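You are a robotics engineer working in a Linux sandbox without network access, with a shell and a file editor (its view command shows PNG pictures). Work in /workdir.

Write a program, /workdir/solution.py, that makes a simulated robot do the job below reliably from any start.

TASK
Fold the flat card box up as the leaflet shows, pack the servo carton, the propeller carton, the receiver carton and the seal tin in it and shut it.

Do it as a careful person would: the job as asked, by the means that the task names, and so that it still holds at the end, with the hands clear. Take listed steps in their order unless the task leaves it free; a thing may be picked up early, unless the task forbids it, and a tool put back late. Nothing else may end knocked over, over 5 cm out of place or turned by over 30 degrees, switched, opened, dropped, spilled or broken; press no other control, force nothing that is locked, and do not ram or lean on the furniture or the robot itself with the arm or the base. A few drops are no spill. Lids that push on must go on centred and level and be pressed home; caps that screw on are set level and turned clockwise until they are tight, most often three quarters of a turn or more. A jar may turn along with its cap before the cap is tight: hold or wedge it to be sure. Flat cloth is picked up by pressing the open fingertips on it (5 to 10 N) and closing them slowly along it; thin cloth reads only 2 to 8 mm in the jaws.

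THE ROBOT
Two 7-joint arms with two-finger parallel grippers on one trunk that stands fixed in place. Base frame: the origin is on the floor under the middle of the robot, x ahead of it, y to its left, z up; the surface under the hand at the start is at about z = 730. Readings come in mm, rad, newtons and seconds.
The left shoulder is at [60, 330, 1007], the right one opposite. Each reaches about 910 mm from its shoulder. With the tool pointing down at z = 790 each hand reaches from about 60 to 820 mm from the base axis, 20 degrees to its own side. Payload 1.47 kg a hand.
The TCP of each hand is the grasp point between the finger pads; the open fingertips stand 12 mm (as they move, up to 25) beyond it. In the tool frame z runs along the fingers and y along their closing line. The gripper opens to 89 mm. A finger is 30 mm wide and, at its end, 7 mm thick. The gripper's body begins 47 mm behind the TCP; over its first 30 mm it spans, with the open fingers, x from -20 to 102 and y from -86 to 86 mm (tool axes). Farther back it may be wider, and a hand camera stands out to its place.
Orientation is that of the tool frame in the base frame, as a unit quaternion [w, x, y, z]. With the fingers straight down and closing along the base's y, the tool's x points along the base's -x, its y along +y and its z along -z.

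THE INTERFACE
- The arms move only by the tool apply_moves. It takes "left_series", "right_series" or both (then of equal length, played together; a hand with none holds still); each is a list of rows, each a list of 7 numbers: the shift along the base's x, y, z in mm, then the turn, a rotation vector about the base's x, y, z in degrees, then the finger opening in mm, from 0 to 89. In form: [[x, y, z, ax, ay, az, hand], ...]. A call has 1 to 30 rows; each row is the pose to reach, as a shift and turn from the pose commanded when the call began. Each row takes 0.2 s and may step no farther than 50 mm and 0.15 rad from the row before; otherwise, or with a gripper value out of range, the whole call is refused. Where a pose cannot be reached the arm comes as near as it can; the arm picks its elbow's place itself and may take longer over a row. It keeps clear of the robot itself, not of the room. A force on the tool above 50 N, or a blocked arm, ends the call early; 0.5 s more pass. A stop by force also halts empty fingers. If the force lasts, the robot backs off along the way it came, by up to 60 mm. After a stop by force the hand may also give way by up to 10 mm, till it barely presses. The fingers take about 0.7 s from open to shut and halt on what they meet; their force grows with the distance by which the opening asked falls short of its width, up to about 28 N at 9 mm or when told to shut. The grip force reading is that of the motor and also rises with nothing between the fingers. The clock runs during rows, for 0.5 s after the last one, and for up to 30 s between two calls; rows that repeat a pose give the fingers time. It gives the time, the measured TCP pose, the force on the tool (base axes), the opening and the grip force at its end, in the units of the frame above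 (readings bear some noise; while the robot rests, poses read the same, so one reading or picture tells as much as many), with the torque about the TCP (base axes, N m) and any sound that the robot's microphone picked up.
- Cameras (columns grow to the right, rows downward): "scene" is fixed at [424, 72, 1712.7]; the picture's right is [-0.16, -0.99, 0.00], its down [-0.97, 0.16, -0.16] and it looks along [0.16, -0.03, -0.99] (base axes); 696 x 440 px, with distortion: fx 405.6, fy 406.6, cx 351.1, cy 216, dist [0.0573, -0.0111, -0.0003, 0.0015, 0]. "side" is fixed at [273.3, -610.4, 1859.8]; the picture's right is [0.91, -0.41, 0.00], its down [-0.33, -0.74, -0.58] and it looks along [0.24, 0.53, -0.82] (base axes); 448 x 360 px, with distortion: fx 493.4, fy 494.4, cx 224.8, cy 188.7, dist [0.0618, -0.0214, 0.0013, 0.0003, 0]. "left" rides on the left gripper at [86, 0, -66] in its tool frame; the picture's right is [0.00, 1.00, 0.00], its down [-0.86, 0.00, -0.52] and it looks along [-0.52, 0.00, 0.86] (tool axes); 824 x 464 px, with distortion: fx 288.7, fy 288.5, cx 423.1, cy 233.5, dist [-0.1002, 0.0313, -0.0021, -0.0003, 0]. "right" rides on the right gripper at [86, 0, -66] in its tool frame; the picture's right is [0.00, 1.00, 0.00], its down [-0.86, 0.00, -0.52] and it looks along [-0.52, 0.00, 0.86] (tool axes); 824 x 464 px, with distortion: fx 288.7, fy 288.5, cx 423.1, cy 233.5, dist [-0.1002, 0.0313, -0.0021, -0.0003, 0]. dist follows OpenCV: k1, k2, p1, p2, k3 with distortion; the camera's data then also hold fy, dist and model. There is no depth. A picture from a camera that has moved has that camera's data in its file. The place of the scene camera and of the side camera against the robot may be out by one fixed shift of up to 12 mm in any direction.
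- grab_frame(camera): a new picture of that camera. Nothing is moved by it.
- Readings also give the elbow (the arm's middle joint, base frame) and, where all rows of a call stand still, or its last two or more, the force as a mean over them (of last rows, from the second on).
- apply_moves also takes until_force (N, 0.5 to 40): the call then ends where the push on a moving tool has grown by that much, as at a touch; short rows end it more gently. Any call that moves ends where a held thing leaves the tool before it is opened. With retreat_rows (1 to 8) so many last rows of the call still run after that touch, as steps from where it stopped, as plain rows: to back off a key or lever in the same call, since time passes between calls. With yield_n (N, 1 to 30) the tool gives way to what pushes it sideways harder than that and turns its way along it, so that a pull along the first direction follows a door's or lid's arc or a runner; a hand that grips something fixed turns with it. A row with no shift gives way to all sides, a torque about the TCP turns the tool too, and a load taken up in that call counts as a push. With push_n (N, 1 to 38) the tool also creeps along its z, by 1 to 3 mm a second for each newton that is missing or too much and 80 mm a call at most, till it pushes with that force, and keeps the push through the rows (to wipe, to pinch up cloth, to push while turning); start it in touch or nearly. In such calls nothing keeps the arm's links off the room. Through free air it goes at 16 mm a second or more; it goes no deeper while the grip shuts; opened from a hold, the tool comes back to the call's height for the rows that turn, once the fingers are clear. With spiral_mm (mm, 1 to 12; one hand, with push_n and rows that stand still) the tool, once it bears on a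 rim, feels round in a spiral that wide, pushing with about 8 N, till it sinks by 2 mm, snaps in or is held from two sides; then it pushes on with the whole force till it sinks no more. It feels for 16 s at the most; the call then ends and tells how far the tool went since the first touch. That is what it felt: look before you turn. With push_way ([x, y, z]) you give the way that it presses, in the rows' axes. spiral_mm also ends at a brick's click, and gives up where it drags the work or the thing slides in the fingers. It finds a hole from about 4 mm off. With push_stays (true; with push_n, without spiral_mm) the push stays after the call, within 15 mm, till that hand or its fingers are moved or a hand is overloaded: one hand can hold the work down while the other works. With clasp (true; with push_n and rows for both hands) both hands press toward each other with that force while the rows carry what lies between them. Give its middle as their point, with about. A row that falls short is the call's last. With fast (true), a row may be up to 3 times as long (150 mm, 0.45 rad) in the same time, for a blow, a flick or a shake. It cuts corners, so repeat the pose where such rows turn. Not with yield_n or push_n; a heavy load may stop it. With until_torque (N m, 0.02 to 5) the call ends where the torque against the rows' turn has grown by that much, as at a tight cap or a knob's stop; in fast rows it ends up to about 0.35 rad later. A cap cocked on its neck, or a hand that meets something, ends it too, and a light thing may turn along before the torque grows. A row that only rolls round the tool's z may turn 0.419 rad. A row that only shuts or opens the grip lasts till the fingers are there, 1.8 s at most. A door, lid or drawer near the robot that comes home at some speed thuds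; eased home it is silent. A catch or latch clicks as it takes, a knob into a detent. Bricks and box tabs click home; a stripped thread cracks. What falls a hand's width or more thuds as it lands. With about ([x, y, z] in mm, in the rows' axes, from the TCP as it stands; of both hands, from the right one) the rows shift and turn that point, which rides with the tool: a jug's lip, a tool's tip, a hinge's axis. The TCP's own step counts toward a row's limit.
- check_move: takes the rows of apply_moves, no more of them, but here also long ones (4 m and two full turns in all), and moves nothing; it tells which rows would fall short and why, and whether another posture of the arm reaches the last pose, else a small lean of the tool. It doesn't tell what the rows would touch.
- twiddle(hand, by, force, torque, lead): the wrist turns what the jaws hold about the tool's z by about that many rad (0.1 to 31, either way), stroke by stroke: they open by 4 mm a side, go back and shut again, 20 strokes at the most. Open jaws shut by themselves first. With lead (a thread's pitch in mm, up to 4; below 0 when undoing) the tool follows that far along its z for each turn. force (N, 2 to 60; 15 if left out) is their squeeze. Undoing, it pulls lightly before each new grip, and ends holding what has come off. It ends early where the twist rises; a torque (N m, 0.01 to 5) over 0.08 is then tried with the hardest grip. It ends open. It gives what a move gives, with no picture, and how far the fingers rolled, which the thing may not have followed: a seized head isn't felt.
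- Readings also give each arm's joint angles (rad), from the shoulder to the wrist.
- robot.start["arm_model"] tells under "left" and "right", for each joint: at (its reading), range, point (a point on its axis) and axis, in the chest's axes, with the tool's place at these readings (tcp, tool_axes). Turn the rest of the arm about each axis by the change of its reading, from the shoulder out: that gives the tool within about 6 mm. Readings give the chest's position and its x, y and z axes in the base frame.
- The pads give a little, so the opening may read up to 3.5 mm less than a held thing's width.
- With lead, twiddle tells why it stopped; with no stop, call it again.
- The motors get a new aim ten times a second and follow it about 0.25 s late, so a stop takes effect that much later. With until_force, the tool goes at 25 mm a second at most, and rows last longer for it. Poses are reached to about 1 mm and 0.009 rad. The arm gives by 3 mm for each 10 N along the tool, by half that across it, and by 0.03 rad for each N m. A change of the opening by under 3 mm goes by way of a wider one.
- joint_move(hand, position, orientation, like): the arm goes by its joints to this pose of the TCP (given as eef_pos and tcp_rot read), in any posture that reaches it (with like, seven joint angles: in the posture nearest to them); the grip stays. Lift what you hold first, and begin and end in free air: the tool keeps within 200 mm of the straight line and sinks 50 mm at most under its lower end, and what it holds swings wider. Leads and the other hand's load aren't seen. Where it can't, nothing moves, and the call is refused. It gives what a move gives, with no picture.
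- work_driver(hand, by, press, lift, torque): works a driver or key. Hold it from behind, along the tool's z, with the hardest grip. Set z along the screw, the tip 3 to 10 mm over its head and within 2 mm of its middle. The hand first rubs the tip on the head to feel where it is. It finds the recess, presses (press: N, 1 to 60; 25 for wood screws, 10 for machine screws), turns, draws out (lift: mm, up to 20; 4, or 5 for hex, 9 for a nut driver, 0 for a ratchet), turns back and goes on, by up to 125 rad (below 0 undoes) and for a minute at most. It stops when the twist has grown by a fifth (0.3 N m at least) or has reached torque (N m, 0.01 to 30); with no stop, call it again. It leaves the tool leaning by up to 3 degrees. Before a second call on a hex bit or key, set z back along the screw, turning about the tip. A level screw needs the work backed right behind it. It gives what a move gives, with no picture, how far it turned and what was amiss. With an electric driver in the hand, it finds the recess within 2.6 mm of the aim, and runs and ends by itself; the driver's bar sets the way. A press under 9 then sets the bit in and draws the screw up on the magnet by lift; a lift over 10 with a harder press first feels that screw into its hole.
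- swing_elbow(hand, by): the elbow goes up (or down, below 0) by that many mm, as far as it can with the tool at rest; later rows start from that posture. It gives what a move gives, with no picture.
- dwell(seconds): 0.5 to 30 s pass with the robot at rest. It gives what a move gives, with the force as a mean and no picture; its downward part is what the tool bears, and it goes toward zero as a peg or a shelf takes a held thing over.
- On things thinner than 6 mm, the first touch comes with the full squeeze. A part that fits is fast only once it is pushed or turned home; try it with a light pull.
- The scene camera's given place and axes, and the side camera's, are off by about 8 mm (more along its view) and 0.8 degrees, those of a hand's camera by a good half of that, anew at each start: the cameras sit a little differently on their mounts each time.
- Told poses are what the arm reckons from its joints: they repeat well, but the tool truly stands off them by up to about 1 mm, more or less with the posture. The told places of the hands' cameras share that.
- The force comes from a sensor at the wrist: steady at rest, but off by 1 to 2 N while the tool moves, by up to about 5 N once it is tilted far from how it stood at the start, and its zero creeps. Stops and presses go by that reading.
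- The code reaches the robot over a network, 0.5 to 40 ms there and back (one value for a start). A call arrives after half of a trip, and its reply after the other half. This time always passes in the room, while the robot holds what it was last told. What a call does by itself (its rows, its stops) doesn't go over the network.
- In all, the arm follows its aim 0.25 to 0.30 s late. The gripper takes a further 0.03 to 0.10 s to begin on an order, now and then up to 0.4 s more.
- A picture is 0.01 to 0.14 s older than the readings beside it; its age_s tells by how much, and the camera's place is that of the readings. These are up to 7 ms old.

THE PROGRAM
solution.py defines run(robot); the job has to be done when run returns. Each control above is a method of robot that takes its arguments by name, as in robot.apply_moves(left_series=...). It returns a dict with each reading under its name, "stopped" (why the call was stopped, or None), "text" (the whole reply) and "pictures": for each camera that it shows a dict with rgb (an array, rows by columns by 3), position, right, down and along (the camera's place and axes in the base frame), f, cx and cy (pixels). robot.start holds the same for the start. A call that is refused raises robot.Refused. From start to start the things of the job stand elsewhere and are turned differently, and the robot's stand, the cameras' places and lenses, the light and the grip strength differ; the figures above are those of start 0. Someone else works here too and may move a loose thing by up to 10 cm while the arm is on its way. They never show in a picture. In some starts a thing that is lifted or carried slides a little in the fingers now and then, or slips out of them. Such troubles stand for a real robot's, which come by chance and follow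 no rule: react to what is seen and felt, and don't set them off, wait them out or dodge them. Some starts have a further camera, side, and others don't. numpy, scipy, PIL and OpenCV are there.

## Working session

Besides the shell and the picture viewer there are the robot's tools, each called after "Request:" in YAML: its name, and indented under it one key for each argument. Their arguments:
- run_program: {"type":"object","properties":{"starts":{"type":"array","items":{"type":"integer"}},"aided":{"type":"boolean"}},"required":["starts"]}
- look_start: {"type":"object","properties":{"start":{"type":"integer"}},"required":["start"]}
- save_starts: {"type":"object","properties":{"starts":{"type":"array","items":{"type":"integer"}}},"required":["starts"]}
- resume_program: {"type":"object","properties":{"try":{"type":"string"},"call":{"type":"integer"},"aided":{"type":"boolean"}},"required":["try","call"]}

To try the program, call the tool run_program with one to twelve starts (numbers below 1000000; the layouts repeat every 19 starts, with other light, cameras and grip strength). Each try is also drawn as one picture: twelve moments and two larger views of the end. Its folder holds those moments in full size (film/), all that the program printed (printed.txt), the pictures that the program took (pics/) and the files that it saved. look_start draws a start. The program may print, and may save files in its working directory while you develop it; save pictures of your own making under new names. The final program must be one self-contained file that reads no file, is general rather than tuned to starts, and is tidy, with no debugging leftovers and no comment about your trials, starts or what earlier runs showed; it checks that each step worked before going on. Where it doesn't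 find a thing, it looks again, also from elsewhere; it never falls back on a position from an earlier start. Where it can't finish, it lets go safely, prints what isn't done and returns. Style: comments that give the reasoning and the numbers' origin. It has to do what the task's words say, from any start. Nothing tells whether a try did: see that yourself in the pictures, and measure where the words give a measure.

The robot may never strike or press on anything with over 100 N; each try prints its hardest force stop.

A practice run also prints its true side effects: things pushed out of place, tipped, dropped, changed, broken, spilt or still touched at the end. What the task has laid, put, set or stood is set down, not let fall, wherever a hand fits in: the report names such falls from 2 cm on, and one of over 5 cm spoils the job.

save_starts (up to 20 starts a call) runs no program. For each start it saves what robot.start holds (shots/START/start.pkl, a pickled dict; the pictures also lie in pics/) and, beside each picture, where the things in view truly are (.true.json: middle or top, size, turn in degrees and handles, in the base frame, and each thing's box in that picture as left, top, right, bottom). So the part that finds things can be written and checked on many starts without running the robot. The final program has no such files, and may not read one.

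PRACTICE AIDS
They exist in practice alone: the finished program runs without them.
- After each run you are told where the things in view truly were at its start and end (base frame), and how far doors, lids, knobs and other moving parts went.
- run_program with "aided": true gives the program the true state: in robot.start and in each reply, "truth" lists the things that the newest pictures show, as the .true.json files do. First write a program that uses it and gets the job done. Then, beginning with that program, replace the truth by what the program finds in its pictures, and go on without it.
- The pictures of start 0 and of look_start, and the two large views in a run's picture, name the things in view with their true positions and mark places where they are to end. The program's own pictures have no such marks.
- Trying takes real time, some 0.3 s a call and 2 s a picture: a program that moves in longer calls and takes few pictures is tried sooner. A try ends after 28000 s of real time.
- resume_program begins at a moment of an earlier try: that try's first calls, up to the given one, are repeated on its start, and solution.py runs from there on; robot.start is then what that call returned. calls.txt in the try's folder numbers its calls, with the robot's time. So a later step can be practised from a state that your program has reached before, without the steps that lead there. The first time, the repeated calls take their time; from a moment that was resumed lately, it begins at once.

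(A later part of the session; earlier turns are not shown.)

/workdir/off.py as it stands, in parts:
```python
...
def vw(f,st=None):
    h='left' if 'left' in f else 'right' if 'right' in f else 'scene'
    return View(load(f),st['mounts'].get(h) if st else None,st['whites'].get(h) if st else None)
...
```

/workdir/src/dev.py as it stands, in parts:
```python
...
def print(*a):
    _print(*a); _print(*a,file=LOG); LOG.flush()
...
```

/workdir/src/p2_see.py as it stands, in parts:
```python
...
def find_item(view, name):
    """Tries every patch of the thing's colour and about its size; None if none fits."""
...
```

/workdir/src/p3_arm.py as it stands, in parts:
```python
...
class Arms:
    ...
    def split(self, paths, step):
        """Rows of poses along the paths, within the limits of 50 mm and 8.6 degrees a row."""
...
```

View /workdir/runs/050_start72/film.png

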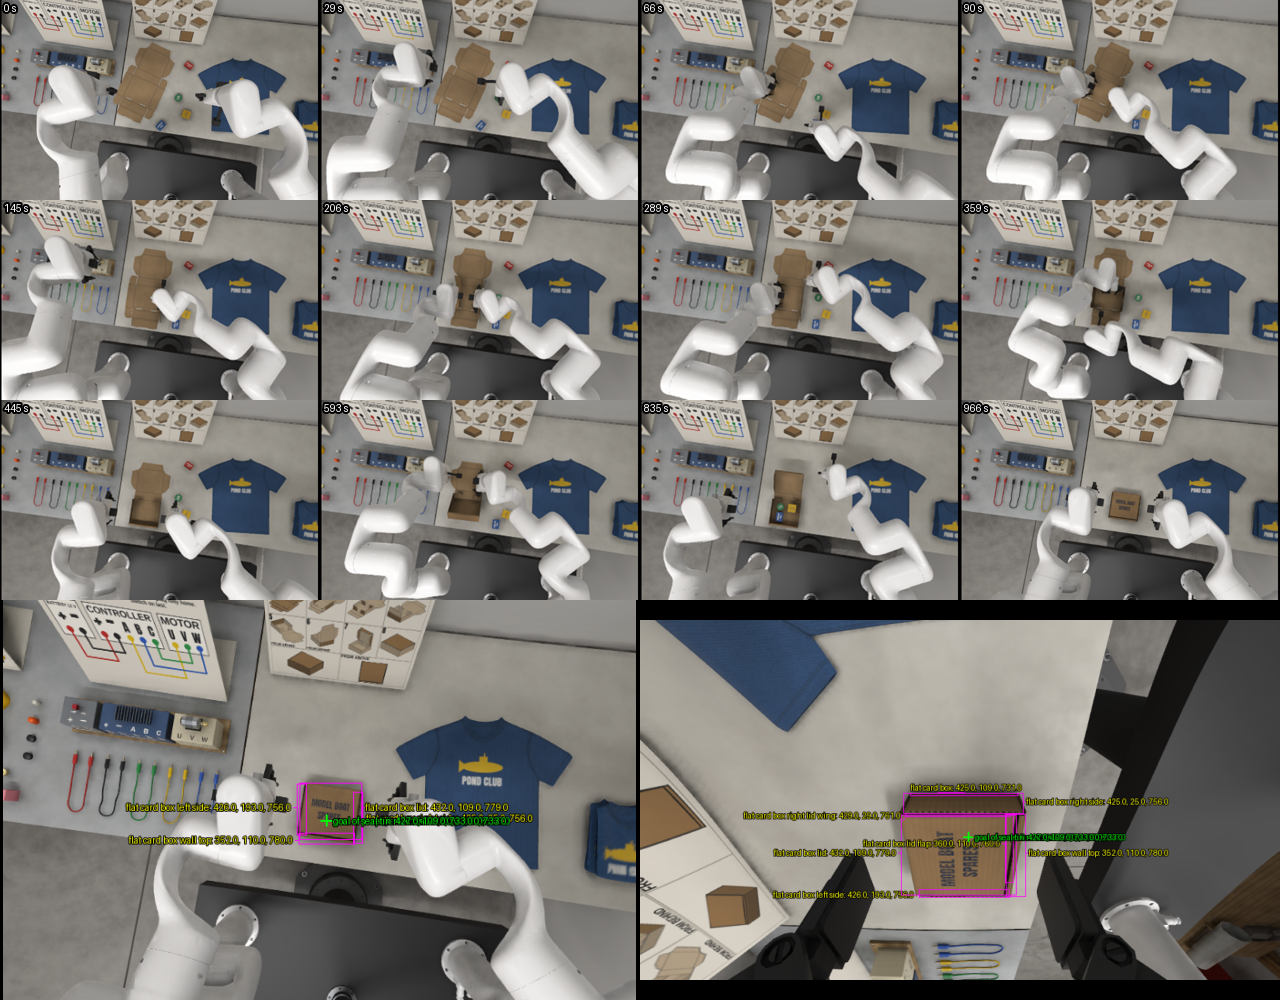

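```bash
cd /workdir; for s in 72 66 60 64; do echo == $s; ls runs/050_start$s; ls runs/050_start$s/pics | tail -22 | grep png | tr '\n' ' '; echo; done; tail -130 runs/050_start72/calls.txt | cut -c1-150 | grep -n grab
```

```text
== 72
calls.txt
film
film.png
pics
printed.txt
solution.py
410_right.png 419_right.png 423_right.png 425_left.png 433_right.png 436_right.png 445_left.png 446_right.png 450_left.png 472_left.png 473_right.png 
== 66
calls.txt
film
film.png
pics
printed.txt
solution.py
395_left.png 403_right.png 407_right.png 409_left.png 418_right.png 421_right.png 429_left.png 430_right.png 434_left.png 457_left.png 458_right.png 
== 60
calls.txt
film
film.png
pics
printed.txt
solution.py
415_left.png 423_right.png 427_right.png 429_left.png 438_right.png 441_right.png 449_left.png 450_right.png 454_left.png 479_left.png 480_right.png 
== 64
calls.txt
film
film.png
pics
printed.txt
solution.py
422_right.png 426_right.png 430_right.png 432_left.png 440_right.png 443_right.png 452_left.png 453_right.png 457_left.png 479_left.png 480_right.png 
5:300 723.1 s grab_frame
6:301 723.2 s grab_frame
8:303 728.1 s grab_frame
17:312 745.9 s grab_frame
18:313 746.0 s grab_frame
21:316 752.9 s grab_frame
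24:319 759.1 s grab_frame
28:323 763.8 s grab_frame
30:325 765.9 s grab_frame
38:333 781.1 s grab_frame
42:337 785.8 s grab_frame
44:339 788.6 s grab_frame
52:347 804.3 s grab_frame
56:351 809.0 s grab_frame
58:353 812.9 s grab_frame
66:361 827.4 s grab_frame
70:365 832.1 s grab_frame
78:373 845.9 s grab_frame
82:377 850.6 s grab_frame
84:379 854.5 s grab_frame
92:387 869.4 s grab_frame
95:390 874.4 s grab_frame
103:398 890.5 s grab_frame
104:399 890.6 s grab_frame
108:403 903.2 s grab_frame
129:424 965.5 s grab_frame
130:425 965.6 s grab_frame
```

```bash
cd /workdir && cat > packed.py <<'EOF'
import sys,glob,os,cv2,numpy as np,json
pre=sys.argv[1]
tiles=[]
for d in sorted(glob.glob(f'runs/{pre}*')):
    ps=sorted(glob.glob(d+'/pics/*_right.png'),key=lambda p:int(os.path.basename(p).split('_')[0]))
    ls=[int(os.path.basename(p).split('_')[0]) for p in glob.glob(d+'/pics/*_left.png')]
    # last right picture without a left partner
    c=[p for p in ps if int(os.path.basename(p).split('_')[0])-1 not in ls]
    im=cv2.imread(c[-1])[20:340,230:620].copy()
    cv2.putText(im,d.split('_')[-1],(5,25),0,0.8,(0,0,255),2)
    tiles.append(im)
while len(tiles)%4: tiles.append(np.zeros_like(tiles[0]))
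cv2.imwrite('packed.png',np.vstack([np.hstack(tiles[i:i+4]) for i in range(0,len(tiles),4)]))
EOF
python3 packed.py 050_
```

```text
(no output)
```

View /workdir/packed.png

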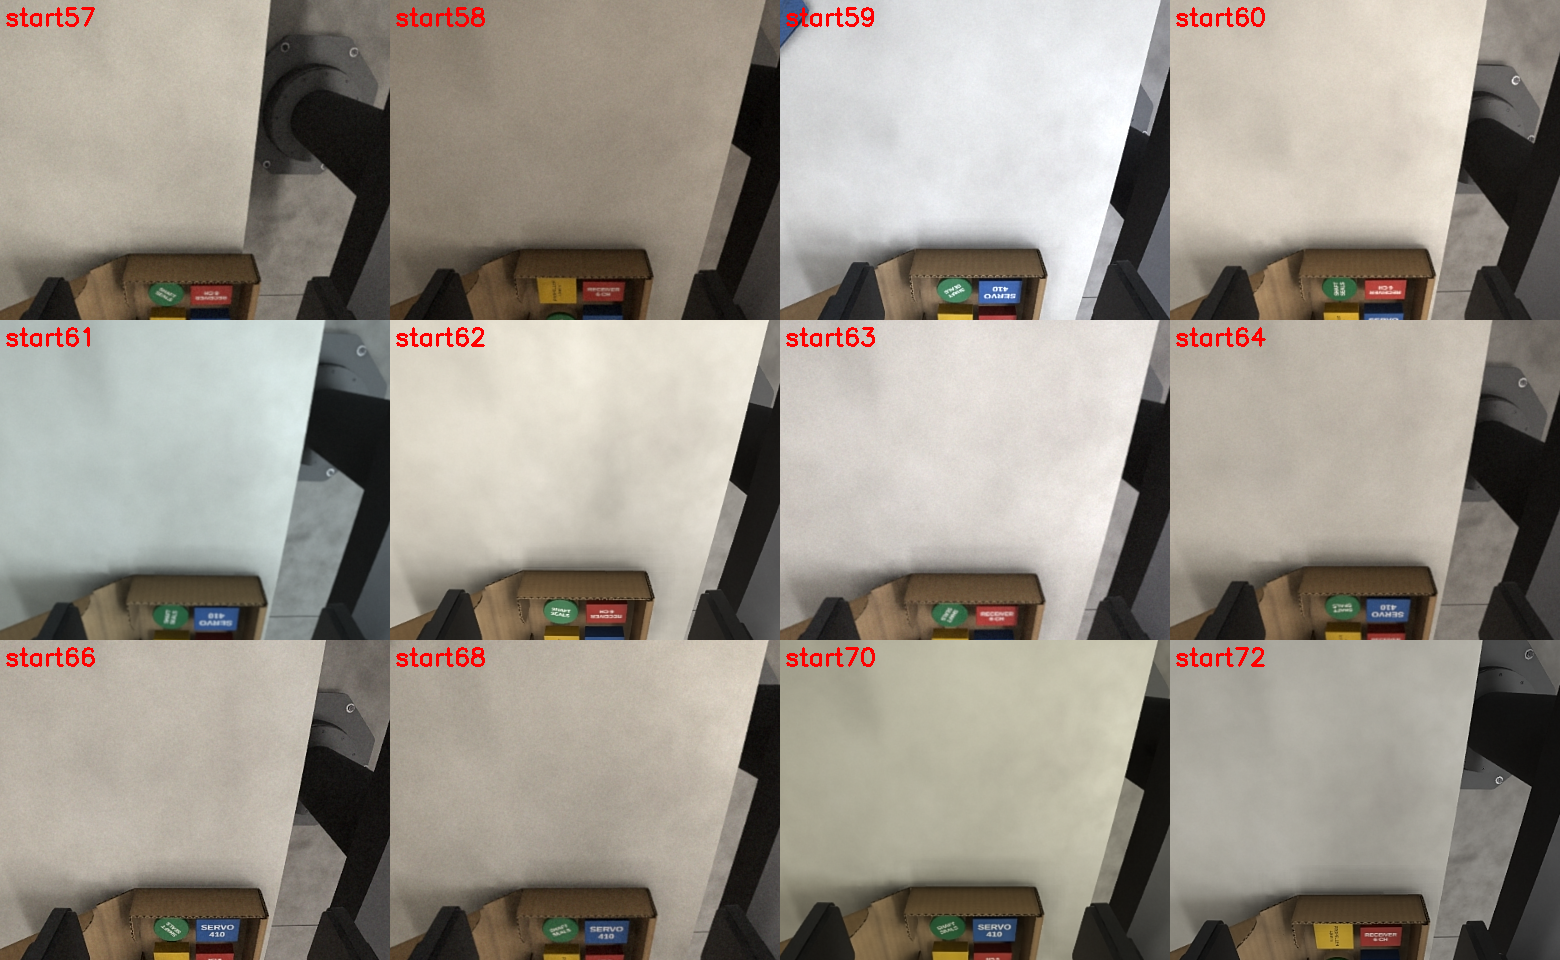

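```bash
cd /workdir && sed -i 's/\[20:340,230:620\]/[244:464,270:570]/' packed.py && python3 packed.py 050_
```

```text
(no output)
```

View /workdir/packed.png

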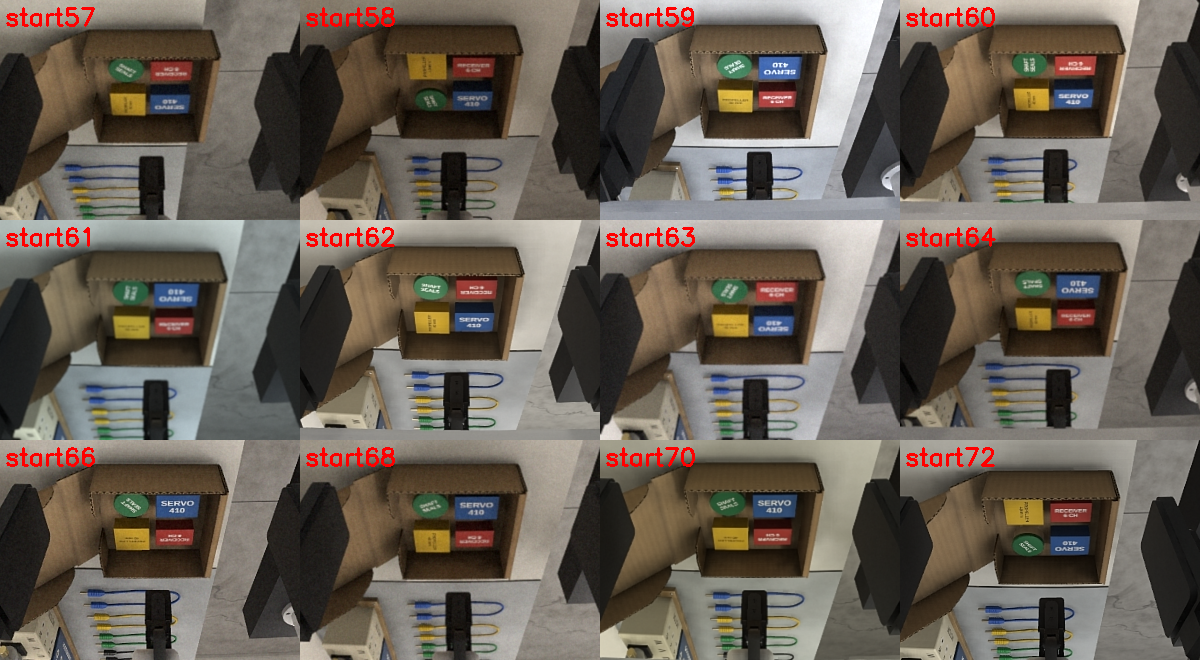

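```bash
cd /workdir && for s in 60 66 64; do echo == $s; cat runs/050_start$s/printed.txt; grep -n -i "left the tool\|stopped" runs/050_start$s/calls.txt | head -20 | cut -c1-200; done; head -5 runs/050_start60/calls.txt | cut -c1-200; ls runs/050_start64/pics | grep png | tr '\n' ' '; echo;  ls runs/050_start60/pics | grep png | tr '\n' ' '; echo;  ls runs/050_start66/pics | grep png | tr '\n' ' '
```

```text
== 60
Trying again: stopped in row 7 (right hand): the held thing left the tool; the commanded pose is now the measured one
The box is folded, packed and shut.
== 66
Trying again: stopped in row 13 (right hand): the held thing left the tool; the commanded pose is now the measured one
The box is folded, packed and shut.
== 64
Trying again: the fingers did not shut on the seal tin
The box is folded, packed and shut.
1 6.8 s joint_move
2 12.6 s joint_move
3 14.4 s apply_moves
4 14.4 s grab_frame
5 14.5 s grab_frame
000_left.png 000_right.png 000_scene.png 000_side.png 006_left.png 007_right.png 010_left.png 011_right.png 013_left.png 014_right.png 020_right.png 022_right.png 027_right.png 038_right.png 042_right.png 051_right.png 056_right.png 082_left.png 083_right.png 085_left.png 095_left.png 096_right.png 098_left.png 103_left.png 125_left.png 126_right.png 129_left.png 133_left.png 152_left.png 153_right.png 156_right.png 160_right.png 179_left.png 180_right.png 182_right.png 186_right.png 202_right.png 226_left.png 227_right.png 229_right.png 238_left.png 239_right.png 241_right.png 245_right.png 258_left.png 259_right.png 261_right.png 265_right.png 288_left.png 289_right.png 291_left.png 295_left.png 318_left.png 319_right.png 321_left.png 325_left.png 346_left.png 347_right.png 349_right.png 358_left.png 359_right.png 363_right.png 366_right.png 370_right.png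 372_left.png 380_right.png 384_right.png 386_left.png 395_right.png 399_right.png 401_left.png 409_right.png 418_left.png 419_right.png 422_right.png 426_right.png 430_right.png 432_left.png 440_right.png 443_right.png 452_left.png 453_right.png 457_left.png 479_left.png 480_right.png 
000_left.png 000_right.png 000_scene.png 000_side.png 006_left.png 007_right.png 010_left.png 011_right.png 013_left.png 014_right.png 020_right.png 022_right.png 027_right.png 036_right.png 041_right.png 068_left.png 069_right.png 072_left.png 081_left.png 082_right.png 085_left.png 089_left.png 113_left.png 114_right.png 116_left.png 120_left.png 140_left.png 141_right.png 143_right.png 148_right.png 166_left.png 167_right.png 170_right.png 174_right.png 190_right.png 215_left.png 216_right.png 218_right.png 228_left.png 229_right.png 231_right.png 235_right.png 248_left.png 249_right.png 251_right.png 255_right.png 278_left.png 279_right.png 281_left.png 285_left.png 308_left.png 309_right.png 311_left.png 315_left.png 336_left.png 337_right.png 339_right.png 348_left.png 349_right.png 353_right.png 356_right.png 360_right.png 362_left.png 370_right.png 374_right.png 376_left.png 385_right.png 389_right.png 391_left.png 396_left.png 397_right.png 400_right.png 406_right.png 409_right.png 413_right.png 415_left.png 423_right.png 427_right.png 429_left.png 438_right.png 441_right.png 449_left.png 450_right.png 454_left.png 479_left.png 480_right.png 
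000_left.png 000_right.png 000_scene.png 000_side.png 006_left.png 007_right.png 010_left.png 011_right.png 013_left.png 014_right.png 020_right.png 022_right.png 027_right.png 053_left.png 054_right.png 057_left.png 067_left.png 068_right.png 070_left.png 075_left.png 098_left.png 099_right.png 101_left.png 105_left.png 125_left.png 126_right.png 128_right.png 133_right.png 151_left.png 152_right.png 155_right.png 159_right.png 175_right.png 200_left.png 201_right.png 203_right.png 212_left.png 213_right.png 215_right.png 219_right.png 232_left.png 233_right.png 235_right.png 239_right.png 263_left.png 264_right.png 266_left.png 270_left.png 293_left.png 294_right.png 296_left.png 300_left.png 321_left.png 322_right.png 324_right.png 333_left.png 334_right.png 338_right.png 342_right.png 346_right.png 351_left.png 352_right.png 355_right.png 359_right.png 364_right.png 366_left.png 374_right.png 378_right.png 380_left.png 389_right.png 393_right.png 395_left.png 403_right.png 407_right.png 409_left.png 418_right.png 421_right.png 429_left.png 430_right.png 434_left.png 457_left.png 458_right.png 
```

```bash
cd /workdir && python3 - <<'EOF'
import cv2,numpy as np
rows=[]
for s,ns in ((60,['385_right','389_right','397_right','400_right']),(66,['342_right','346_right','352_right','355_right']),(64,['395_right','409_right','419_right','422_right'])):
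    r=[]
    for n in ns:
        im=cv2.resize(cv2.imread(f'runs/050_start{s}/pics/{n}.png'),(412,232))
        cv2.putText(im,f'{s} {n}',(5,20),0,0.6,(0,0,255),2); r.append(im)
    rows.append(np.hstack(r))
cv2.imwrite('retry.png',np.vstack(rows))
EOF
sed -n 340,358p runs/050_start60/calls.txt | tr '\n' ';'
```

```text
340 805.7 s grab_frame;341 806.9 s apply_moves;342 808.7 s apply_moves;343 810.5 s apply_moves;344 810.5 s grab_frame;345 813.8 s apply_moves;346 813.8 s grab_frame;347 815.8 s apply_moves;348 817.7 s apply_moves;349 818.7 s apply_moves;350 822.9 s apply_moves;351 822.9 s grab_frame;352 823.0 s grab_frame;353 825.1 s apply_moves;354 827.7 s apply_moves;355 827.7 s grab_frame;356 829.7 s apply_moves;357 830.7 s apply_moves;358 835.7 s apply_moves;
```

View /workdir/retry.png

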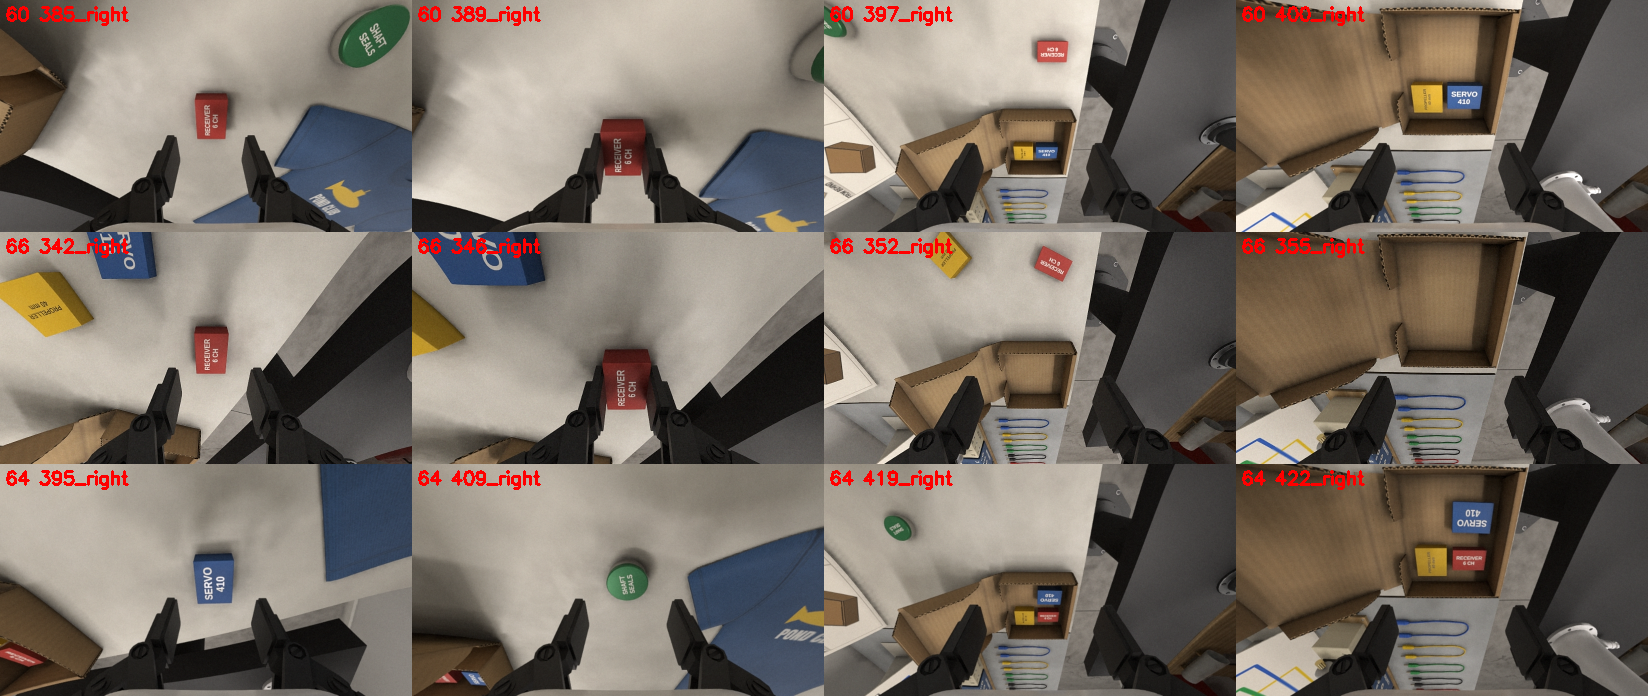

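```bash
cd /workdir && cat off.py | head -40; cat runs/050_start64/pics/409_right.json | head -c 600
```

```text
import sys,time,pickle,glob,json
from PIL import Image
exec(''.join(open('/workdir/src/'+f).read() for f in ('p1_geom.py','p2_see.py','p3_arm.py','p4_job.py')))
np.set_printoptions(precision=2,suppress=True,linewidth=200,legacy='1.25')
def load(f):
    p=json.load(open(f.replace('.png','.json'))); p['rgb']=np.array(Image.open(f).convert('RGB')); return p
def state(run,k=1): return pickle.load(open(glob.glob(f'/workdir/runs/{run}*')[0]+f'/state{k}.pkl','rb'))
def vw(f,st=None):
    h='left' if 'left' in f else 'right' if 'right' in f else 'scene'
    return View(load(f),st['mounts'].get(h) if st else None,st['whites'].get(h) if st else None)
def overlay(v,thing,colour=CARD_COLOUR,s=1):
    im=np.clip(v.rgb*190,0,255).astype(np.uint8); im=cv2.resize(im,None,fx=s,fy=s,interpolation=cv2.INTER_CUBIC)
    P=[v.project(p) for p in thing.pieces()]
    e,w,n,d=find_edges(v,colour,P,3); pts=(np.vstack(P)[e]*w[...,None]).sum(1)
    for p,dd in zip(pts,d): cv2.circle(im,tuple(np.round((p+.5)*s-.5).astype(int)),1,(0,255,0) if abs(dd)<2 else (255,0,0),-1)
    return im[::-1,::-1]
def save(ims,cols,f='/tmp/m1.png'):
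    h=max(i.shape[0] for i in ims); w=max(i.shape[1] for i in ims)
    W=np.zeros((h*((len(ims)+cols-1)//cols),w*cols,3),np.uint8)
    for j,i in enumerate(ims): W[j//cols*h:j//cols*h+i.shape[0],j%cols*w:j%cols*w+i.shape[1]]=i
    Image.fromarray(W).save(f)
{"position": [715.8, -177.0, 874.8], "right": [0.2149, -0.9767, 0.003], "down": [-0.837, -0.1825, 0.5158], "along": [-0.5033, -0.1133, -0.8566], "f": 288.7, "cx": 423.1, "cy": 233.5, "fy": 288.5, "dist": [-0.1002, 0.0313, -0.0021, -0.0003, 0], "model": "radial", "age_s": 0.024}
```

```bash
cd /workdir && python3 - <<'EOF'
exec(open('/workdir/off.py').read())
for n in ('363','409','419','426'):
    v=vw(f'runs/050_start64/pics/{n}_right.png')
    it=find_item(v,'seal tin'); print(n, it.place if it else None)
EOF
```

```text
363 [ 631.92 -190.44  -78.73]
409 None
419 [ 624.71 -114.6   -80.55]
426 None
```

Request:
run_program:
  starts: [65,67,69,71,73,74,75,101,202,303,404,505]

```text
start 65: the program ran to its end; ended at 982 s after 431 calls; force stops 0; side effects: none; picture: runs/051_start65/film.png
truly, at the start (base frame, mm): flat card box middle [403.0, 139.0, 731.0], turned -106.0 degrees; servo carton middle [345.0, -114.0, 740.0], turned 51.0 degrees; flat card box inside top [405.0, 139.0, 733.0], turned -106.0 degrees; propeller carton middle [428.0, -146.0, 739.0], turned -88.0 degrees; receiver carton middle [274.0, -25.0, 739.0], turned -179.0 degrees; seal tin middle [585.0, -116.0, 739.0], turned 179.0 degrees; flat card box left side middle [434.0, 243.0, 731.0], turned to 0.0 degrees (shut 90.0, open 0.0); flat card box left front ear middle [335.0, 272.0, 731.0], turned to -0.0 degrees (shut 90.0, open 0.0); flat card box front wall middle [307.0, 168.0, 731.0], turned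 to -0.0 degrees (shut 90.0, open 0.0); flat card box left back ear middle [530.0, 215.0, 731.0], turned to 0.0 degrees (shut 90.0, open 0.0); flat card box back wall middle [500.0, 111.0, 731.0], turned to -0.0 degrees (shut 90.0, open 0.0); flat card box wall top middle [280.0, 176.0, 731.0], turned to -0.0 degrees (shut 90.0, open 0.0); blue test plug middle [437.0, 367.0, 736.0], turned 90.0 degrees; flat card box inner wall middle [254.0, 183.0, 731.0], turned to 0.0 degrees (shut 90.0, open 0.0); flat card box right side middle [373.0, 36.0, 731.0], turned to 0.0 degrees (shut 90.0, open 0.0); flat card box right back ear middle [469.0, 8.0, 731.0], turned to 0.0 degrees (shut 90.0, open 0.0)
truly, at the end (base frame, mm): flat card box middle [426.0, 110.0, 731.0], turned -90.0 degrees; servo carton middle [399.0, 143.0, 743.0], turned 0.0 degrees; flat card box inside top [427.0, 110.0, 733.0], turned -90.0 degrees; propeller carton middle [458.0, 146.0, 742.0], turned -90.0 degrees; receiver carton middle [399.0, 79.0, 742.0], turned -180.0 degrees; seal tin middle [458.0, 76.0, 742.0], turned 165.0 degrees; flat card box left lid wing middle [430.0, 189.0, 761.0], turned to 93.4 degrees (shut 90.0, open 0.0); flat card box right lid wing middle [430.0, 30.0, 761.0], turned to 87.9 degrees (shut 90.0, open 0.0); flat card box left side middle [425.0, 194.0, 756.0], turned to 89.6 degrees (shut 90.0, open 0.0); flat card box right side middle [426.0, 26.0, 756.0], turned to 89.9 degrees (shut 90.0, open 0.0); flat card box left back ear middle [499.0, 168.0, 756.0], turned to 89.4 degrees (shut 90.0, open 0.0); flat card box lid middle [433.0, 110.0, 779.0], turned to 92.8 degrees (shut 90.0, open 0.0); flat card box right back ear middle [499.0, 53.0, 756.0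], turned to 89.6 degrees (shut 90.0, open 0.0); flat card box left front ear middle [352.0, 165.0, 756.0], turned to 89.6 degrees (shut 90.0, open 0.0); flat card box right front ear middle [352.0, 55.0, 756.0], turned to 89.6 degrees (shut 90.0, open 0.0); flat card box wall top middle [352.0, 110.0, 780.0], turned to 85.4 degrees (shut 90.0, open 0.0)
truly, parts that move: flat card box left side turns from 90 (shut) to 0 (open) degrees: 0 at the start, 0 to 149.6 on the way, 89.6 at the end; flat card box left front ear turns from 90 (shut) to 0 (open) degrees: -0 at the start, -40.8 to 149.7 on the way, 89.6 at the end; flat card box front wall turns from 90 (shut) to 0 (open) degrees: -0 at the start, -0 to 90.5 on the way, 89.4 at the end; flat card box left back ear turns from 90 (shut) to 0 (open) degrees: 0 at the start, -40.7 to 152.7 on the way, 89.4 at the end; flat card box back wall turns from 90 (shut) to 0 (open) degrees: -0 at the start, -0.3 to 90.5 on the way, 87.4 at the end; flat card box wall top turns from 90 (shut) to 0 (open) degrees: -0 at the start, -0 to 97.9 on the way, 85.4 at the end; flat card box inner wall turns from 90 (shut) to 0 (open) degrees: 0 at the start, 0 to 109.5 on the way, 93.7 at the end; flat card box right side turns from 90 (shut) to 0 (open) degrees: 0 at the start, 0 to 146.7 on the way, 89.9 at the end
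Trying again: stopped in row 7 (right hand): the held thing left the tool; the commanded pose is now the measured one
The box is folded, packed and shut.

start 67: the program ran to its end; ended at 944 s after 415 calls; force stops 0; side effects: none; picture: runs/051_start67/film.png
truly, at the start (base frame, mm): flat card box middle [430.0, 57.0, 731.0], turned -62.0 degrees; servo carton middle [368.0, -238.0, 740.0], turned -158.0 degrees; flat card box inside top [431.0, 58.0, 733.0], turned -62.0 degrees; propeller carton middle [278.0, -164.0, 739.0], turned 144.0 degrees; receiver carton middle [562.0, -173.0, 739.0], turned -66.0 degrees; seal tin middle [468.0, -282.0, 739.0], turned 50.0 degrees; club t-shirt middle [517.0, -484.0, 732.0], its own corners (two of the hem, then the upper outer ends) [[271.0, -339.0, 732.0], [300.0, -670.0, 732.0], [653.0, -726.0, 733.0], [609.0, -223.0, 733.0]], the middle of its top edge [718.0, -467.0, 732.0], 100% lying open; flat card box back wall middle [519.0, 105.0, 731.0], turned to 0.0 degrees (shut 90.0, open 0.0); flat card box left side middle [379.0, 152.0, 731.0], turned to -0.0 degrees (shut 90.0, open 0.0); flat card box left back ear middle [467.0, 200.0, 731.0], turned to 0.0 degrees (shut 90.0, open 0.0); flat card box front wall middle [341.0, 9.0, 731.0], turned to -0.0 degrees (shut 90.0, open 0.0); flat card box right side middle [481.0, -38.0, 731.0], turned to 0.0 degrees (shut 90.0, open 0.0); flat card box right back ear middle [569.0, 9.0, 731.0], turned to 0.0 degrees (shut 90.0, open 0.0); flat card box lid middle [603.0, 150.0, 731.0], turned to 0.0 degrees (shut 90.0, open 0.0); flat card box left front ear middle [289.0, 104.0, 731.0], turned to -0.0 degrees (shut 90.0, open 0.0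); flat card box left lid wing middle [559.0, 237.0, 731.0], turned to 0.0 degrees (shut 90.0, open 0.0)
truly, at the end (base frame, mm): flat card box middle [422.0, 56.0, 731.0], turned -90.0 degrees; servo carton middle [394.0, 90.0, 743.0], turned -180.0 degrees; flat card box inside top [424.0, 56.0, 733.0], turned -90.0 degrees; propeller carton middle [453.0, 92.0, 742.0], turned 89.0 degrees; receiver carton middle [394.0, 26.0, 742.0], turned 0.0 degrees; flat card box right lid wing middle [426.0, -23.0, 760.0], turned to 91.8 degrees (shut 90.0, open 0.0); flat card box left lid wing middle [427.0, 135.0, 760.0], turned to 92.5 degrees (shut 90.0, open 0.0); flat card box right side middle [422.0, -28.0, 756.0], turned to 89.8 degrees (shut 90.0, open 0.0); flat card box left side middle [422.0, 140.0, 756.0], turned to 90.0 degrees (shut 90.0, open 0.0); flat card box right back ear middle [495.0, -1.0, 756.0], turned to 89.4 degrees (shut 90.0, open 0.0); flat card box left back ear middle [496.0, 113.0, 755.0], turned to 89.4 degrees (shut 90.0, open 0.0); flat card box lid middle [429.0, 56.0, 778.0], turned to 93.4 degrees (shut 90.0, open 0.0); flat card box right front ear middle [348.0, 2.0, 756.0], turned to 89.6 degrees (shut 90.0, open 0.0); flat card box left front ear middle [349.0, 111.0, 756.0], turned to 89.6 degrees (shut 90.0, open 0.0); flat card box wall top middle [348.0, 57.0, 780.0], turned to 85.9 degrees (shut 90.0, open 0.0); blue test plug middle [437.0, 317.0, 736.0], turned 90.0 degrees
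truly, parts that move: flat card box back wall turns from 90 (shut) to 0 (open) degrees: 0 at the start, -0.3 to 90.5 on the way, 87.4 at the end; flat card box left side turns from 90 (shut) to 0 (open) degrees: -0 at the start, -0 to 148 on the way, 90 at the end; flat card box left back ear turns from 90 (shut) to 0 (open) degrees: 0 at the start, -34.1 to 153.2 on the way, 89.4 at the end; flat card box front wall turns from 90 (shut) to 0 (open) degrees: -0 at the start, -0 to 90.6 on the way, 89.4 at the end; flat card box right side turns from 90 (shut) to 0 (open) degrees: 0 at the start, 0 to 146.5 on the way, 89.8 at the end; flat card box right back ear turns from 90 (shut) to 0 (open) degrees: 0 at the start, -27.9 to 151.4 on the way, 89.4 at the end; flat card box lid turns from 90 (shut) to 0 (open) degrees: 0 at the start, -0.6 to 93.4 on the way, 93.4 at the end; flat card box left front ear turns from 90 (shut) to 0 (open) degrees: -0 at the start, -34.2 to 149.1 on the way, 89.6 at the end
Trying again: stopped in row 13 (right hand): the held thing left the tool; the commanded pose is now the measured one
The box is folded, packed and shut.

start 69: the program ran to its end; ended at 935 s after 404 calls; force stops 0; side effects: none; picture: runs/051_start69/film.png
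truly, at the start (base frame, mm): flat card box middle [389.0, 165.0, 731.0], turned -98.0 degrees; servo carton middle [286.0, -154.0, 740.0], turned -1.0 degrees; flat card box inside top [391.0, 165.0, 733.0], turned -98.0 degrees; propeller carton middle [384.0, -30.0, 739.0], turned 79.0 degrees; receiver carton middle [414.0, -125.0, 739.0], turned -109.0 degrees; seal tin middle [565.0, -91.0, 739.0], turned -49.0 degrees; flat card box left lid wing middle [600.0, 234.0, 731.0], turned to 0.0 degrees (shut 90.0, open 0.0); flat card box left back ear middle [504.0, 258.0, 731.0], turned to 0.0 degrees (shut 90.0, open 0.0); blue test plug middle [437.0, 367.0, 736.0], turned 90.0 degrees; blue test plug middle [437.0, 413.0, 736.0], turned 90.0 degrees; flat card box left side middle [404.0, 272.0, 731.0], turned to 0.0 degrees (shut 90.0, open 0.0); flat card box lid middle [584.0, 137.0, 731.0], turned to 0.0 degrees (shut 90.0, open 0.0); flat card box back wall middle [489.0, 151.0, 731.0], turned to -0.0 degrees (shut 90.0, open 0.0); yellow test plug middle [437.0, 462.0, 736.0], turned 90.0 degrees; flat card box lid flap middle [674.0, 125.0, 731.0], turned to 0.0 degrees (shut 90.0, open 0.0); yellow test plug middle [437.0, 508.0, 736.0], turned 90.0 degrees
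truly, at the end (base frame, mm): flat card box middle [421.0, 110.0, 731.0], turned -90.0 degrees; servo carton middle [395.0, 79.0, 743.0], turned 0.0 degrees; flat card box inside top [423.0, 110.0, 733.0], turned -90.0 degrees; propeller carton middle [453.0, 145.0, 742.0], turned 0.0 degrees; receiver carton middle [395.0, 144.0, 742.0], turned 180.0 degrees; seal tin middle [453.0, 75.0, 742.0], turned -76.0 degrees; flat card box left lid wing middle [426.0, 188.0, 760.0], turned to 93.4 degrees (shut 90.0, open 0.0); flat card box right lid wing middle [425.0, 30.0, 760.0], turned to 87.8 degrees (shut 90.0, open 0.0); flat card box left side middle [421.0, 194.0, 756.0], turned to 89.5 degrees (shut 90.0, open 0.0); flat card box right side middle [421.0, 26.0, 756.0], turned to 89.8 degrees (shut 90.0, open 0.0); flat card box left back ear middle [495.0, 167.0, 756.0], turned to 89.4 degrees (shut 90.0, open 0.0); flat card box right back ear middle [494.0, 53.0, 756.0], turned to 89.5 degrees (shut 90.0, open 0.0); flat card box lid middle [428.0, 110.0, 779.0], turned to 93.2 degrees (shut 90.0, open 0.0); flat card box left front ear middle [348.0, 165.0, 756.0], turned to 89.6 degrees (shut 90.0, open 0.0); flat card box right front ear middle [347.0, 56.0, 756.0], turned to 89.6 degrees (shut 90.0, open 0.0); blue test plug middle [437.0, 367.0, 736.0], turned 90.0 degrees
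truly, parts that move: flat card box left lid wing turns from 90 (shut) to 0 (open) degrees: 0 at the start, 0 to 156.1 on the way, 93.4 at the end; flat card box left back ear turns from 90 (shut) to 0 (open) degrees: 0 at the start, -34.3 to 150.4 on the way, 89.4 at the end; flat card box left side turns from 90 (shut) to 0 (open) degrees: 0 at the start, 0 to 148.1 on the way, 89.5 at the end; flat card box lid turns from 90 (shut) to 0 (open) degrees: 0 at the start, -0.5 to 93.2 on the way, 93.2 at the end; flat card box back wall turns from 90 (shut) to 0 (open) degrees: -0 at the start, -0.3 to 90.5 on the way, 87.4 at the end; flat card box lid flap turns from 90 (shut) to 0 (open) degrees: 0 at the start, 0 to 122.6 on the way, 86.5 at the end; flat card box left front ear turns from 90 (shut) to 0 (open) degrees: -0 at the start, -34.4 to 149.1 on the way, 89.6 at the end; flat card box right side turns from 90 (shut) to 0 (open) degrees: 0 at the start, 0 to 146.6 on the way, 89.8 at the end
The box is folded, packed and shut.

start 71: the program ran to its end; ended at 941 s after 405 calls; force stops 0; side effects: none; picture: runs/051_start71/film.png
truly, at the start (base frame, mm): flat card box middle [382.0, 152.0, 731.0], turned -98.0 degrees; servo carton middle [316.0, -38.0, 740.0], turned 87.0 degrees; flat card box inside top [384.0, 152.0, 733.0], turned -98.0 degrees; propeller carton middle [428.0, -104.0, 739.0], turned -6.0 degrees; receiver carton middle [512.0, -73.0, 739.0], turned 86.0 degrees; seal tin middle [714.0, -107.0, 739.0], turned 144.0 degrees; flat card box left back ear middle [497.0, 244.0, 731.0], turned to 0.0 degrees (shut 90.0, open 0.0); flat card box left side middle [398.0, 259.0, 731.0], turned to 0.0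 degrees (shut 90.0, open 0.0); flat card box back wall middle [482.0, 137.0, 731.0], turned to -0.0 degrees (shut 90.0, open 0.0); flat card box left lid wing middle [594.0, 220.0, 731.0], turned to 0.0 degrees (shut 90.0, open 0.0); flat card box lid middle [577.0, 123.0, 731.0], turned to -0.0 degrees (shut 90.0, open 0.0); flat card box left front ear middle [297.0, 274.0, 731.0], turned to -0.0 degrees (shut 90.0, open 0.0); blue test plug middle [487.0, 417.0, 736.0], turned 90.0 degrees; flat card box front wall middle [283.0, 167.0, 731.0], turned to -0.0 degrees (shut 90.0, open 0.0); flat card box right back ear middle [466.0, 31.0, 731.0], turned to 0.0 degrees (shut 90.0, open 0.0); flat card box right side middle [367.0, 45.0, 731.0], turned to 0.0 degrees (shut 90.0, open 0.0)
truly, at the end (base frame, mm): flat card box middle [424.0, 109.0, 731.0], turned -90.0 degrees; servo carton middle [395.0, 139.0, 743.0], turned 0.0 degrees; flat card box inside top [426.0, 109.0, 733.0], turned -90.0 degrees; propeller carton middle [455.0, 143.0, 742.0], turned 0.0 degrees; receiver carton middle [394.0, 75.0, 742.0], turned 0.0 degrees; seal tin middle [454.0, 72.0, 742.0], turned 118.0 degrees; flat card box right lid wing middle [428.0, 29.0, 760.0], turned to 88.7 degrees (shut 90.0, open 0.0); flat card box left lid wing middle [429.0, 187.0, 760.0], turned to 93.5 degrees (shut 90.0, open 0.0); flat card box right side middle [424.0, 25.0, 756.0], turned to 90.3 degrees (shut 90.0, open 0.0); flat card box left side middle [425.0, 193.0, 756.0], turned to 89.9 degrees (shut 90.0, open 0.0); flat card box right back ear middle [497.0, 52.0, 755.0], turned to 89.8 degrees (shut 90.0, open 0.0); flat card box left back ear middle [498.0, 166.0, 755.0], turned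 to 89.4 degrees (shut 90.0, open 0.0); flat card box lid middle [431.0, 109.0, 778.0], turned to 93.4 degrees (shut 90.0, open 0.0); flat card box right front ear middle [351.0, 55.0, 755.0], turned to 89.6 degrees (shut 90.0, open 0.0); flat card box left front ear middle [351.0, 164.0, 756.0], turned to 89.6 degrees (shut 90.0, open 0.0); flat card box wall top middle [351.0, 109.0, 780.0], turned to 84.9 degrees (shut 90.0, open 0.0)
truly, parts that move: flat card box left back ear turns from 90 (shut) to 0 (open) degrees: 0 at the start, -40.9 to 153.7 on the way, 89.4 at the end; flat card box left side turns from 90 (shut) to 0 (open) degrees: 0 at the start, 0 to 149.6 on the way, 89.9 at the end; flat card box back wall turns from 90 (shut) to 0 (open) degrees: -0 at the start, -0.1 to 90.5 on the way, 87.4 at the end; flat card box left lid wing turns from 90 (shut) to 0 (open) degrees: 0 at the start, 0 to 156.1 on the way, 93.5 at the end; flat card box lid turns from 90 (shut) to 0 (open) degrees: -0 at the start, -0.6 to 93.4 on the way, 93.4 at the end; flat card box left front ear turns from 90 (shut) to 0 (open) degrees: -0 at the start, -41 to 147.3 on the way, 89.6 at the end; flat card box front wall turns from 90 (shut) to 0 (open) degrees: -0 at the start, -0 to 90.5 on the way, 89.4 at the end; flat card box right back ear turns from 90 (shut) to 0 (open) degrees: 0 at the start, -29.5 to 155.3 on the way, 89.8 at the end
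The box is folded, packed and shut.

start 73: the program ran to its end; ended at 944 s after 414 calls; force stops 0; side effects: none; picture: runs/051_start73/film.png
truly, at the start (base frame, mm): flat card box middle [471.0, 90.0, 731.0], turned -81.0 degrees; servo carton middle [400.0, -111.0, 740.0], turned 85.0 degrees; flat card box inside top [472.0, 90.0, 733.0], turned -81.0 degrees; propeller carton middle [595.0, -181.0, 739.0], turned -98.0 degrees; receiver carton middle [654.0, -53.0, 739.0], turned 15.0 degrees; seal tin middle [537.0, -94.0, 739.0], turned 98.0 degrees; club t-shirt middle [566.0, -484.0, 732.0], its own corners (two of the hem, then the upper outer ends) [[321.0, -339.0, 732.0], [350.0, -671.0, 732.0], [703.0, -726.0, 733.0], [659.0, -223.0, 733.0]], the middle of its top edge [768.0, -467.0, 732.0], 100% lying open; flat card box left side middle [454.0, 197.0, 731.0], turned to 0.0 degrees (shut 90.0, open 0.0); flat card box left front ear middle [353.0, 181.0, 731.0], turned to -0.0 degrees (shut 90.0, open 0.0); flat card box front wall middle [371.0, 75.0, 731.0], turned to -0.0 degrees (shut 90.0, open 0.0); flat card box wall top middle [344.0, 70.0, 731.0], turned to -0.0 degrees (shut 90.0, open 0.0); flat card box left back ear middle [553.0, 212.0, 731.0], turned to 0.0 degrees (shut 90.0, open 0.0); flat card box back wall middle [570.0, 106.0, 731.0], turned to -0.0 degrees (shut 90.0, open 0.0); flat card box inner wall middle [317.0, 66.0, 731.0], turned to 0.0 degrees (shut 90.0, open 0.0); blue test plug middle [487.0, 317.0, 736.0], turned 90.0 degrees; flat card box right side middle [487.0, -17.0, 731.0], turned to 0.0 degrees (shut 90.0, open 0.0)
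truly, at the end (base frame, mm): flat card box middle [424.0, 90.0, 731.0], turned -90.0 degrees; servo carton middle [395.0, 124.0, 743.0], turned 1.0 degrees; flat card box inside top [426.0, 90.0, 733.0], turned -90.0 degrees; propeller carton middle [455.0, 57.0, 742.0], turned -89.0 degrees; receiver carton middle [398.0, 61.0, 742.0], turned 0.0 degrees; seal tin middle [456.0, 127.0, 742.0], turned 52.0 degrees; flat card box right lid wing middle [429.0, 12.0, 760.0], turned to 93.0 degrees (shut 90.0, open 0.0); flat card box left lid wing middle [429.0, 169.0, 760.0], turned to 92.8 degrees (shut 90.0, open 0.0); flat card box right side middle [424.0, 6.0, 756.0], turned to 89.8 degrees (shut 90.0, open 0.0); flat card box left side middle [424.0, 174.0, 756.0], turned to 89.4 degrees (shut 90.0, open 0.0); flat card box right back ear middle [498.0, 33.0, 756.0], turned to 89.4 degrees (shut 90.0, open 0.0); flat card box lid middle [431.0, 90.0, 779.0], turned to 93.2 degrees (shut 90.0, open 0.0); flat card box left back ear middle [498.0, 147.0, 756.0], turned to 89.4 degrees (shut 90.0, open 0.0); flat card box right front ear middle [351.0, 35.0, 756.0], turned to 89.6 degrees (shut 90.0, open 0.0); flat card box left front ear middle [351.0, 145.0, 756.0], turned to 89.6 degrees (shut 90.0, open 0.0); blue test plug middle [487.0, 317.0, 736.0], turned 90.0 degrees
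truly, parts that move: flat card box left side turns from 90 (shut) to 0 (open) degrees: 0 at the start, 0 to 148.3 on the way, 89.4 at the end; flat card box left front ear turns from 90 (shut) to 0 (open) degrees: -0 at the start, -35.4 to 151.1 on the way, 89.6 at the end; flat card box front wall turns from 90 (shut) to 0 (open) degrees: -0 at the start, -0 to 90.6 on the way, 89.4 at the end; flat card box wall top turns from 90 (shut) to 0 (open) degrees: -0 at the start, -0 to 97.8 on the way, 87.5 at the end; flat card box left back ear turns from 90 (shut) to 0 (open) degrees: 0 at the start, -35.3 to 152.2 on the way, 89.4 at the end; flat card box back wall turns from 90 (shut) to 0 (open) degrees: -0 at the start, -0.1 to 90.5 on the way, 87.4 at the end; flat card box inner wall turns from 90 (shut) to 0 (open) degrees: 0 at the start, 0 to 109.3 on the way, 91.6 at the end; flat card box right side turns from 90 (shut) to 0 (open) degrees: 0 at the start, 0 to 146.3 on the way, 89.8 at the end
The box is folded, packed and shut.

start 74: the program ran to its end; ended at 1006 s after 450 calls; force stops 0; side effects: none; picture: runs/051_start74/film.png
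truly, at the start (base frame, mm): flat card box middle [565.0, 140.0, 731.0], turned -77.0 degrees; servo carton middle [359.0, 63.0, 740.0], turned 95.0 degrees; flat card box inside top [567.0, 141.0, 733.0], turned -77.0 degrees; propeller carton middle [797.0, -45.0, 739.0], turned -135.0 degrees; receiver carton middle [432.0, -139.0, 739.0], turned -169.0 degrees; seal tin middle [634.0, -46.0, 739.0], turned 33.0 degrees; flat card box left front ear middle [441.0, 223.0, 731.0], turned to -0.0 degrees (shut 90.0, open 0.0); flat card box wall top middle [440.0, 112.0, 731.0], turned to -0.0 degrees (shut 90.0, open 0.0); flat card box inner wall middle [414.0, 106.0, 731.0], turned to 0.0 degrees (shut 90.0, open 0.0); flat card box front wall middle [467.0, 118.0, 731.0], turned to -0.0 degrees (shut 90.0, open 0.0); flat card box left side middle [541.0, 246.0, 731.0], turned to 0.0 degrees (shut 90.0, open 0.0); flat card box right front ear middle [489.0, 12.0, 731.0], turned to -0.0 degrees (shut 90.0, open 0.0); flat card box left back ear middle [639.0, 267.0, 731.0], turned to 0.0 degrees (shut 90.0, open 0.0); blue test lead middle [442.0, 441.0, 733.0]; blue test plug middle [537.0, 417.0, 736.0], turned 90.0 degrees; club t-shirt middle [616.0, -384.0, 732.0], its own corners (two of the hem, then the upper outer ends) [[371.0, -239.0, 732.0], [400.0, -570.0, 732.0], [753.0, -626.0, 733.0], [709.0, -123.0, 733.0]], the middle of its top edge [818.0, -366.0, 732.0], 100% lying open
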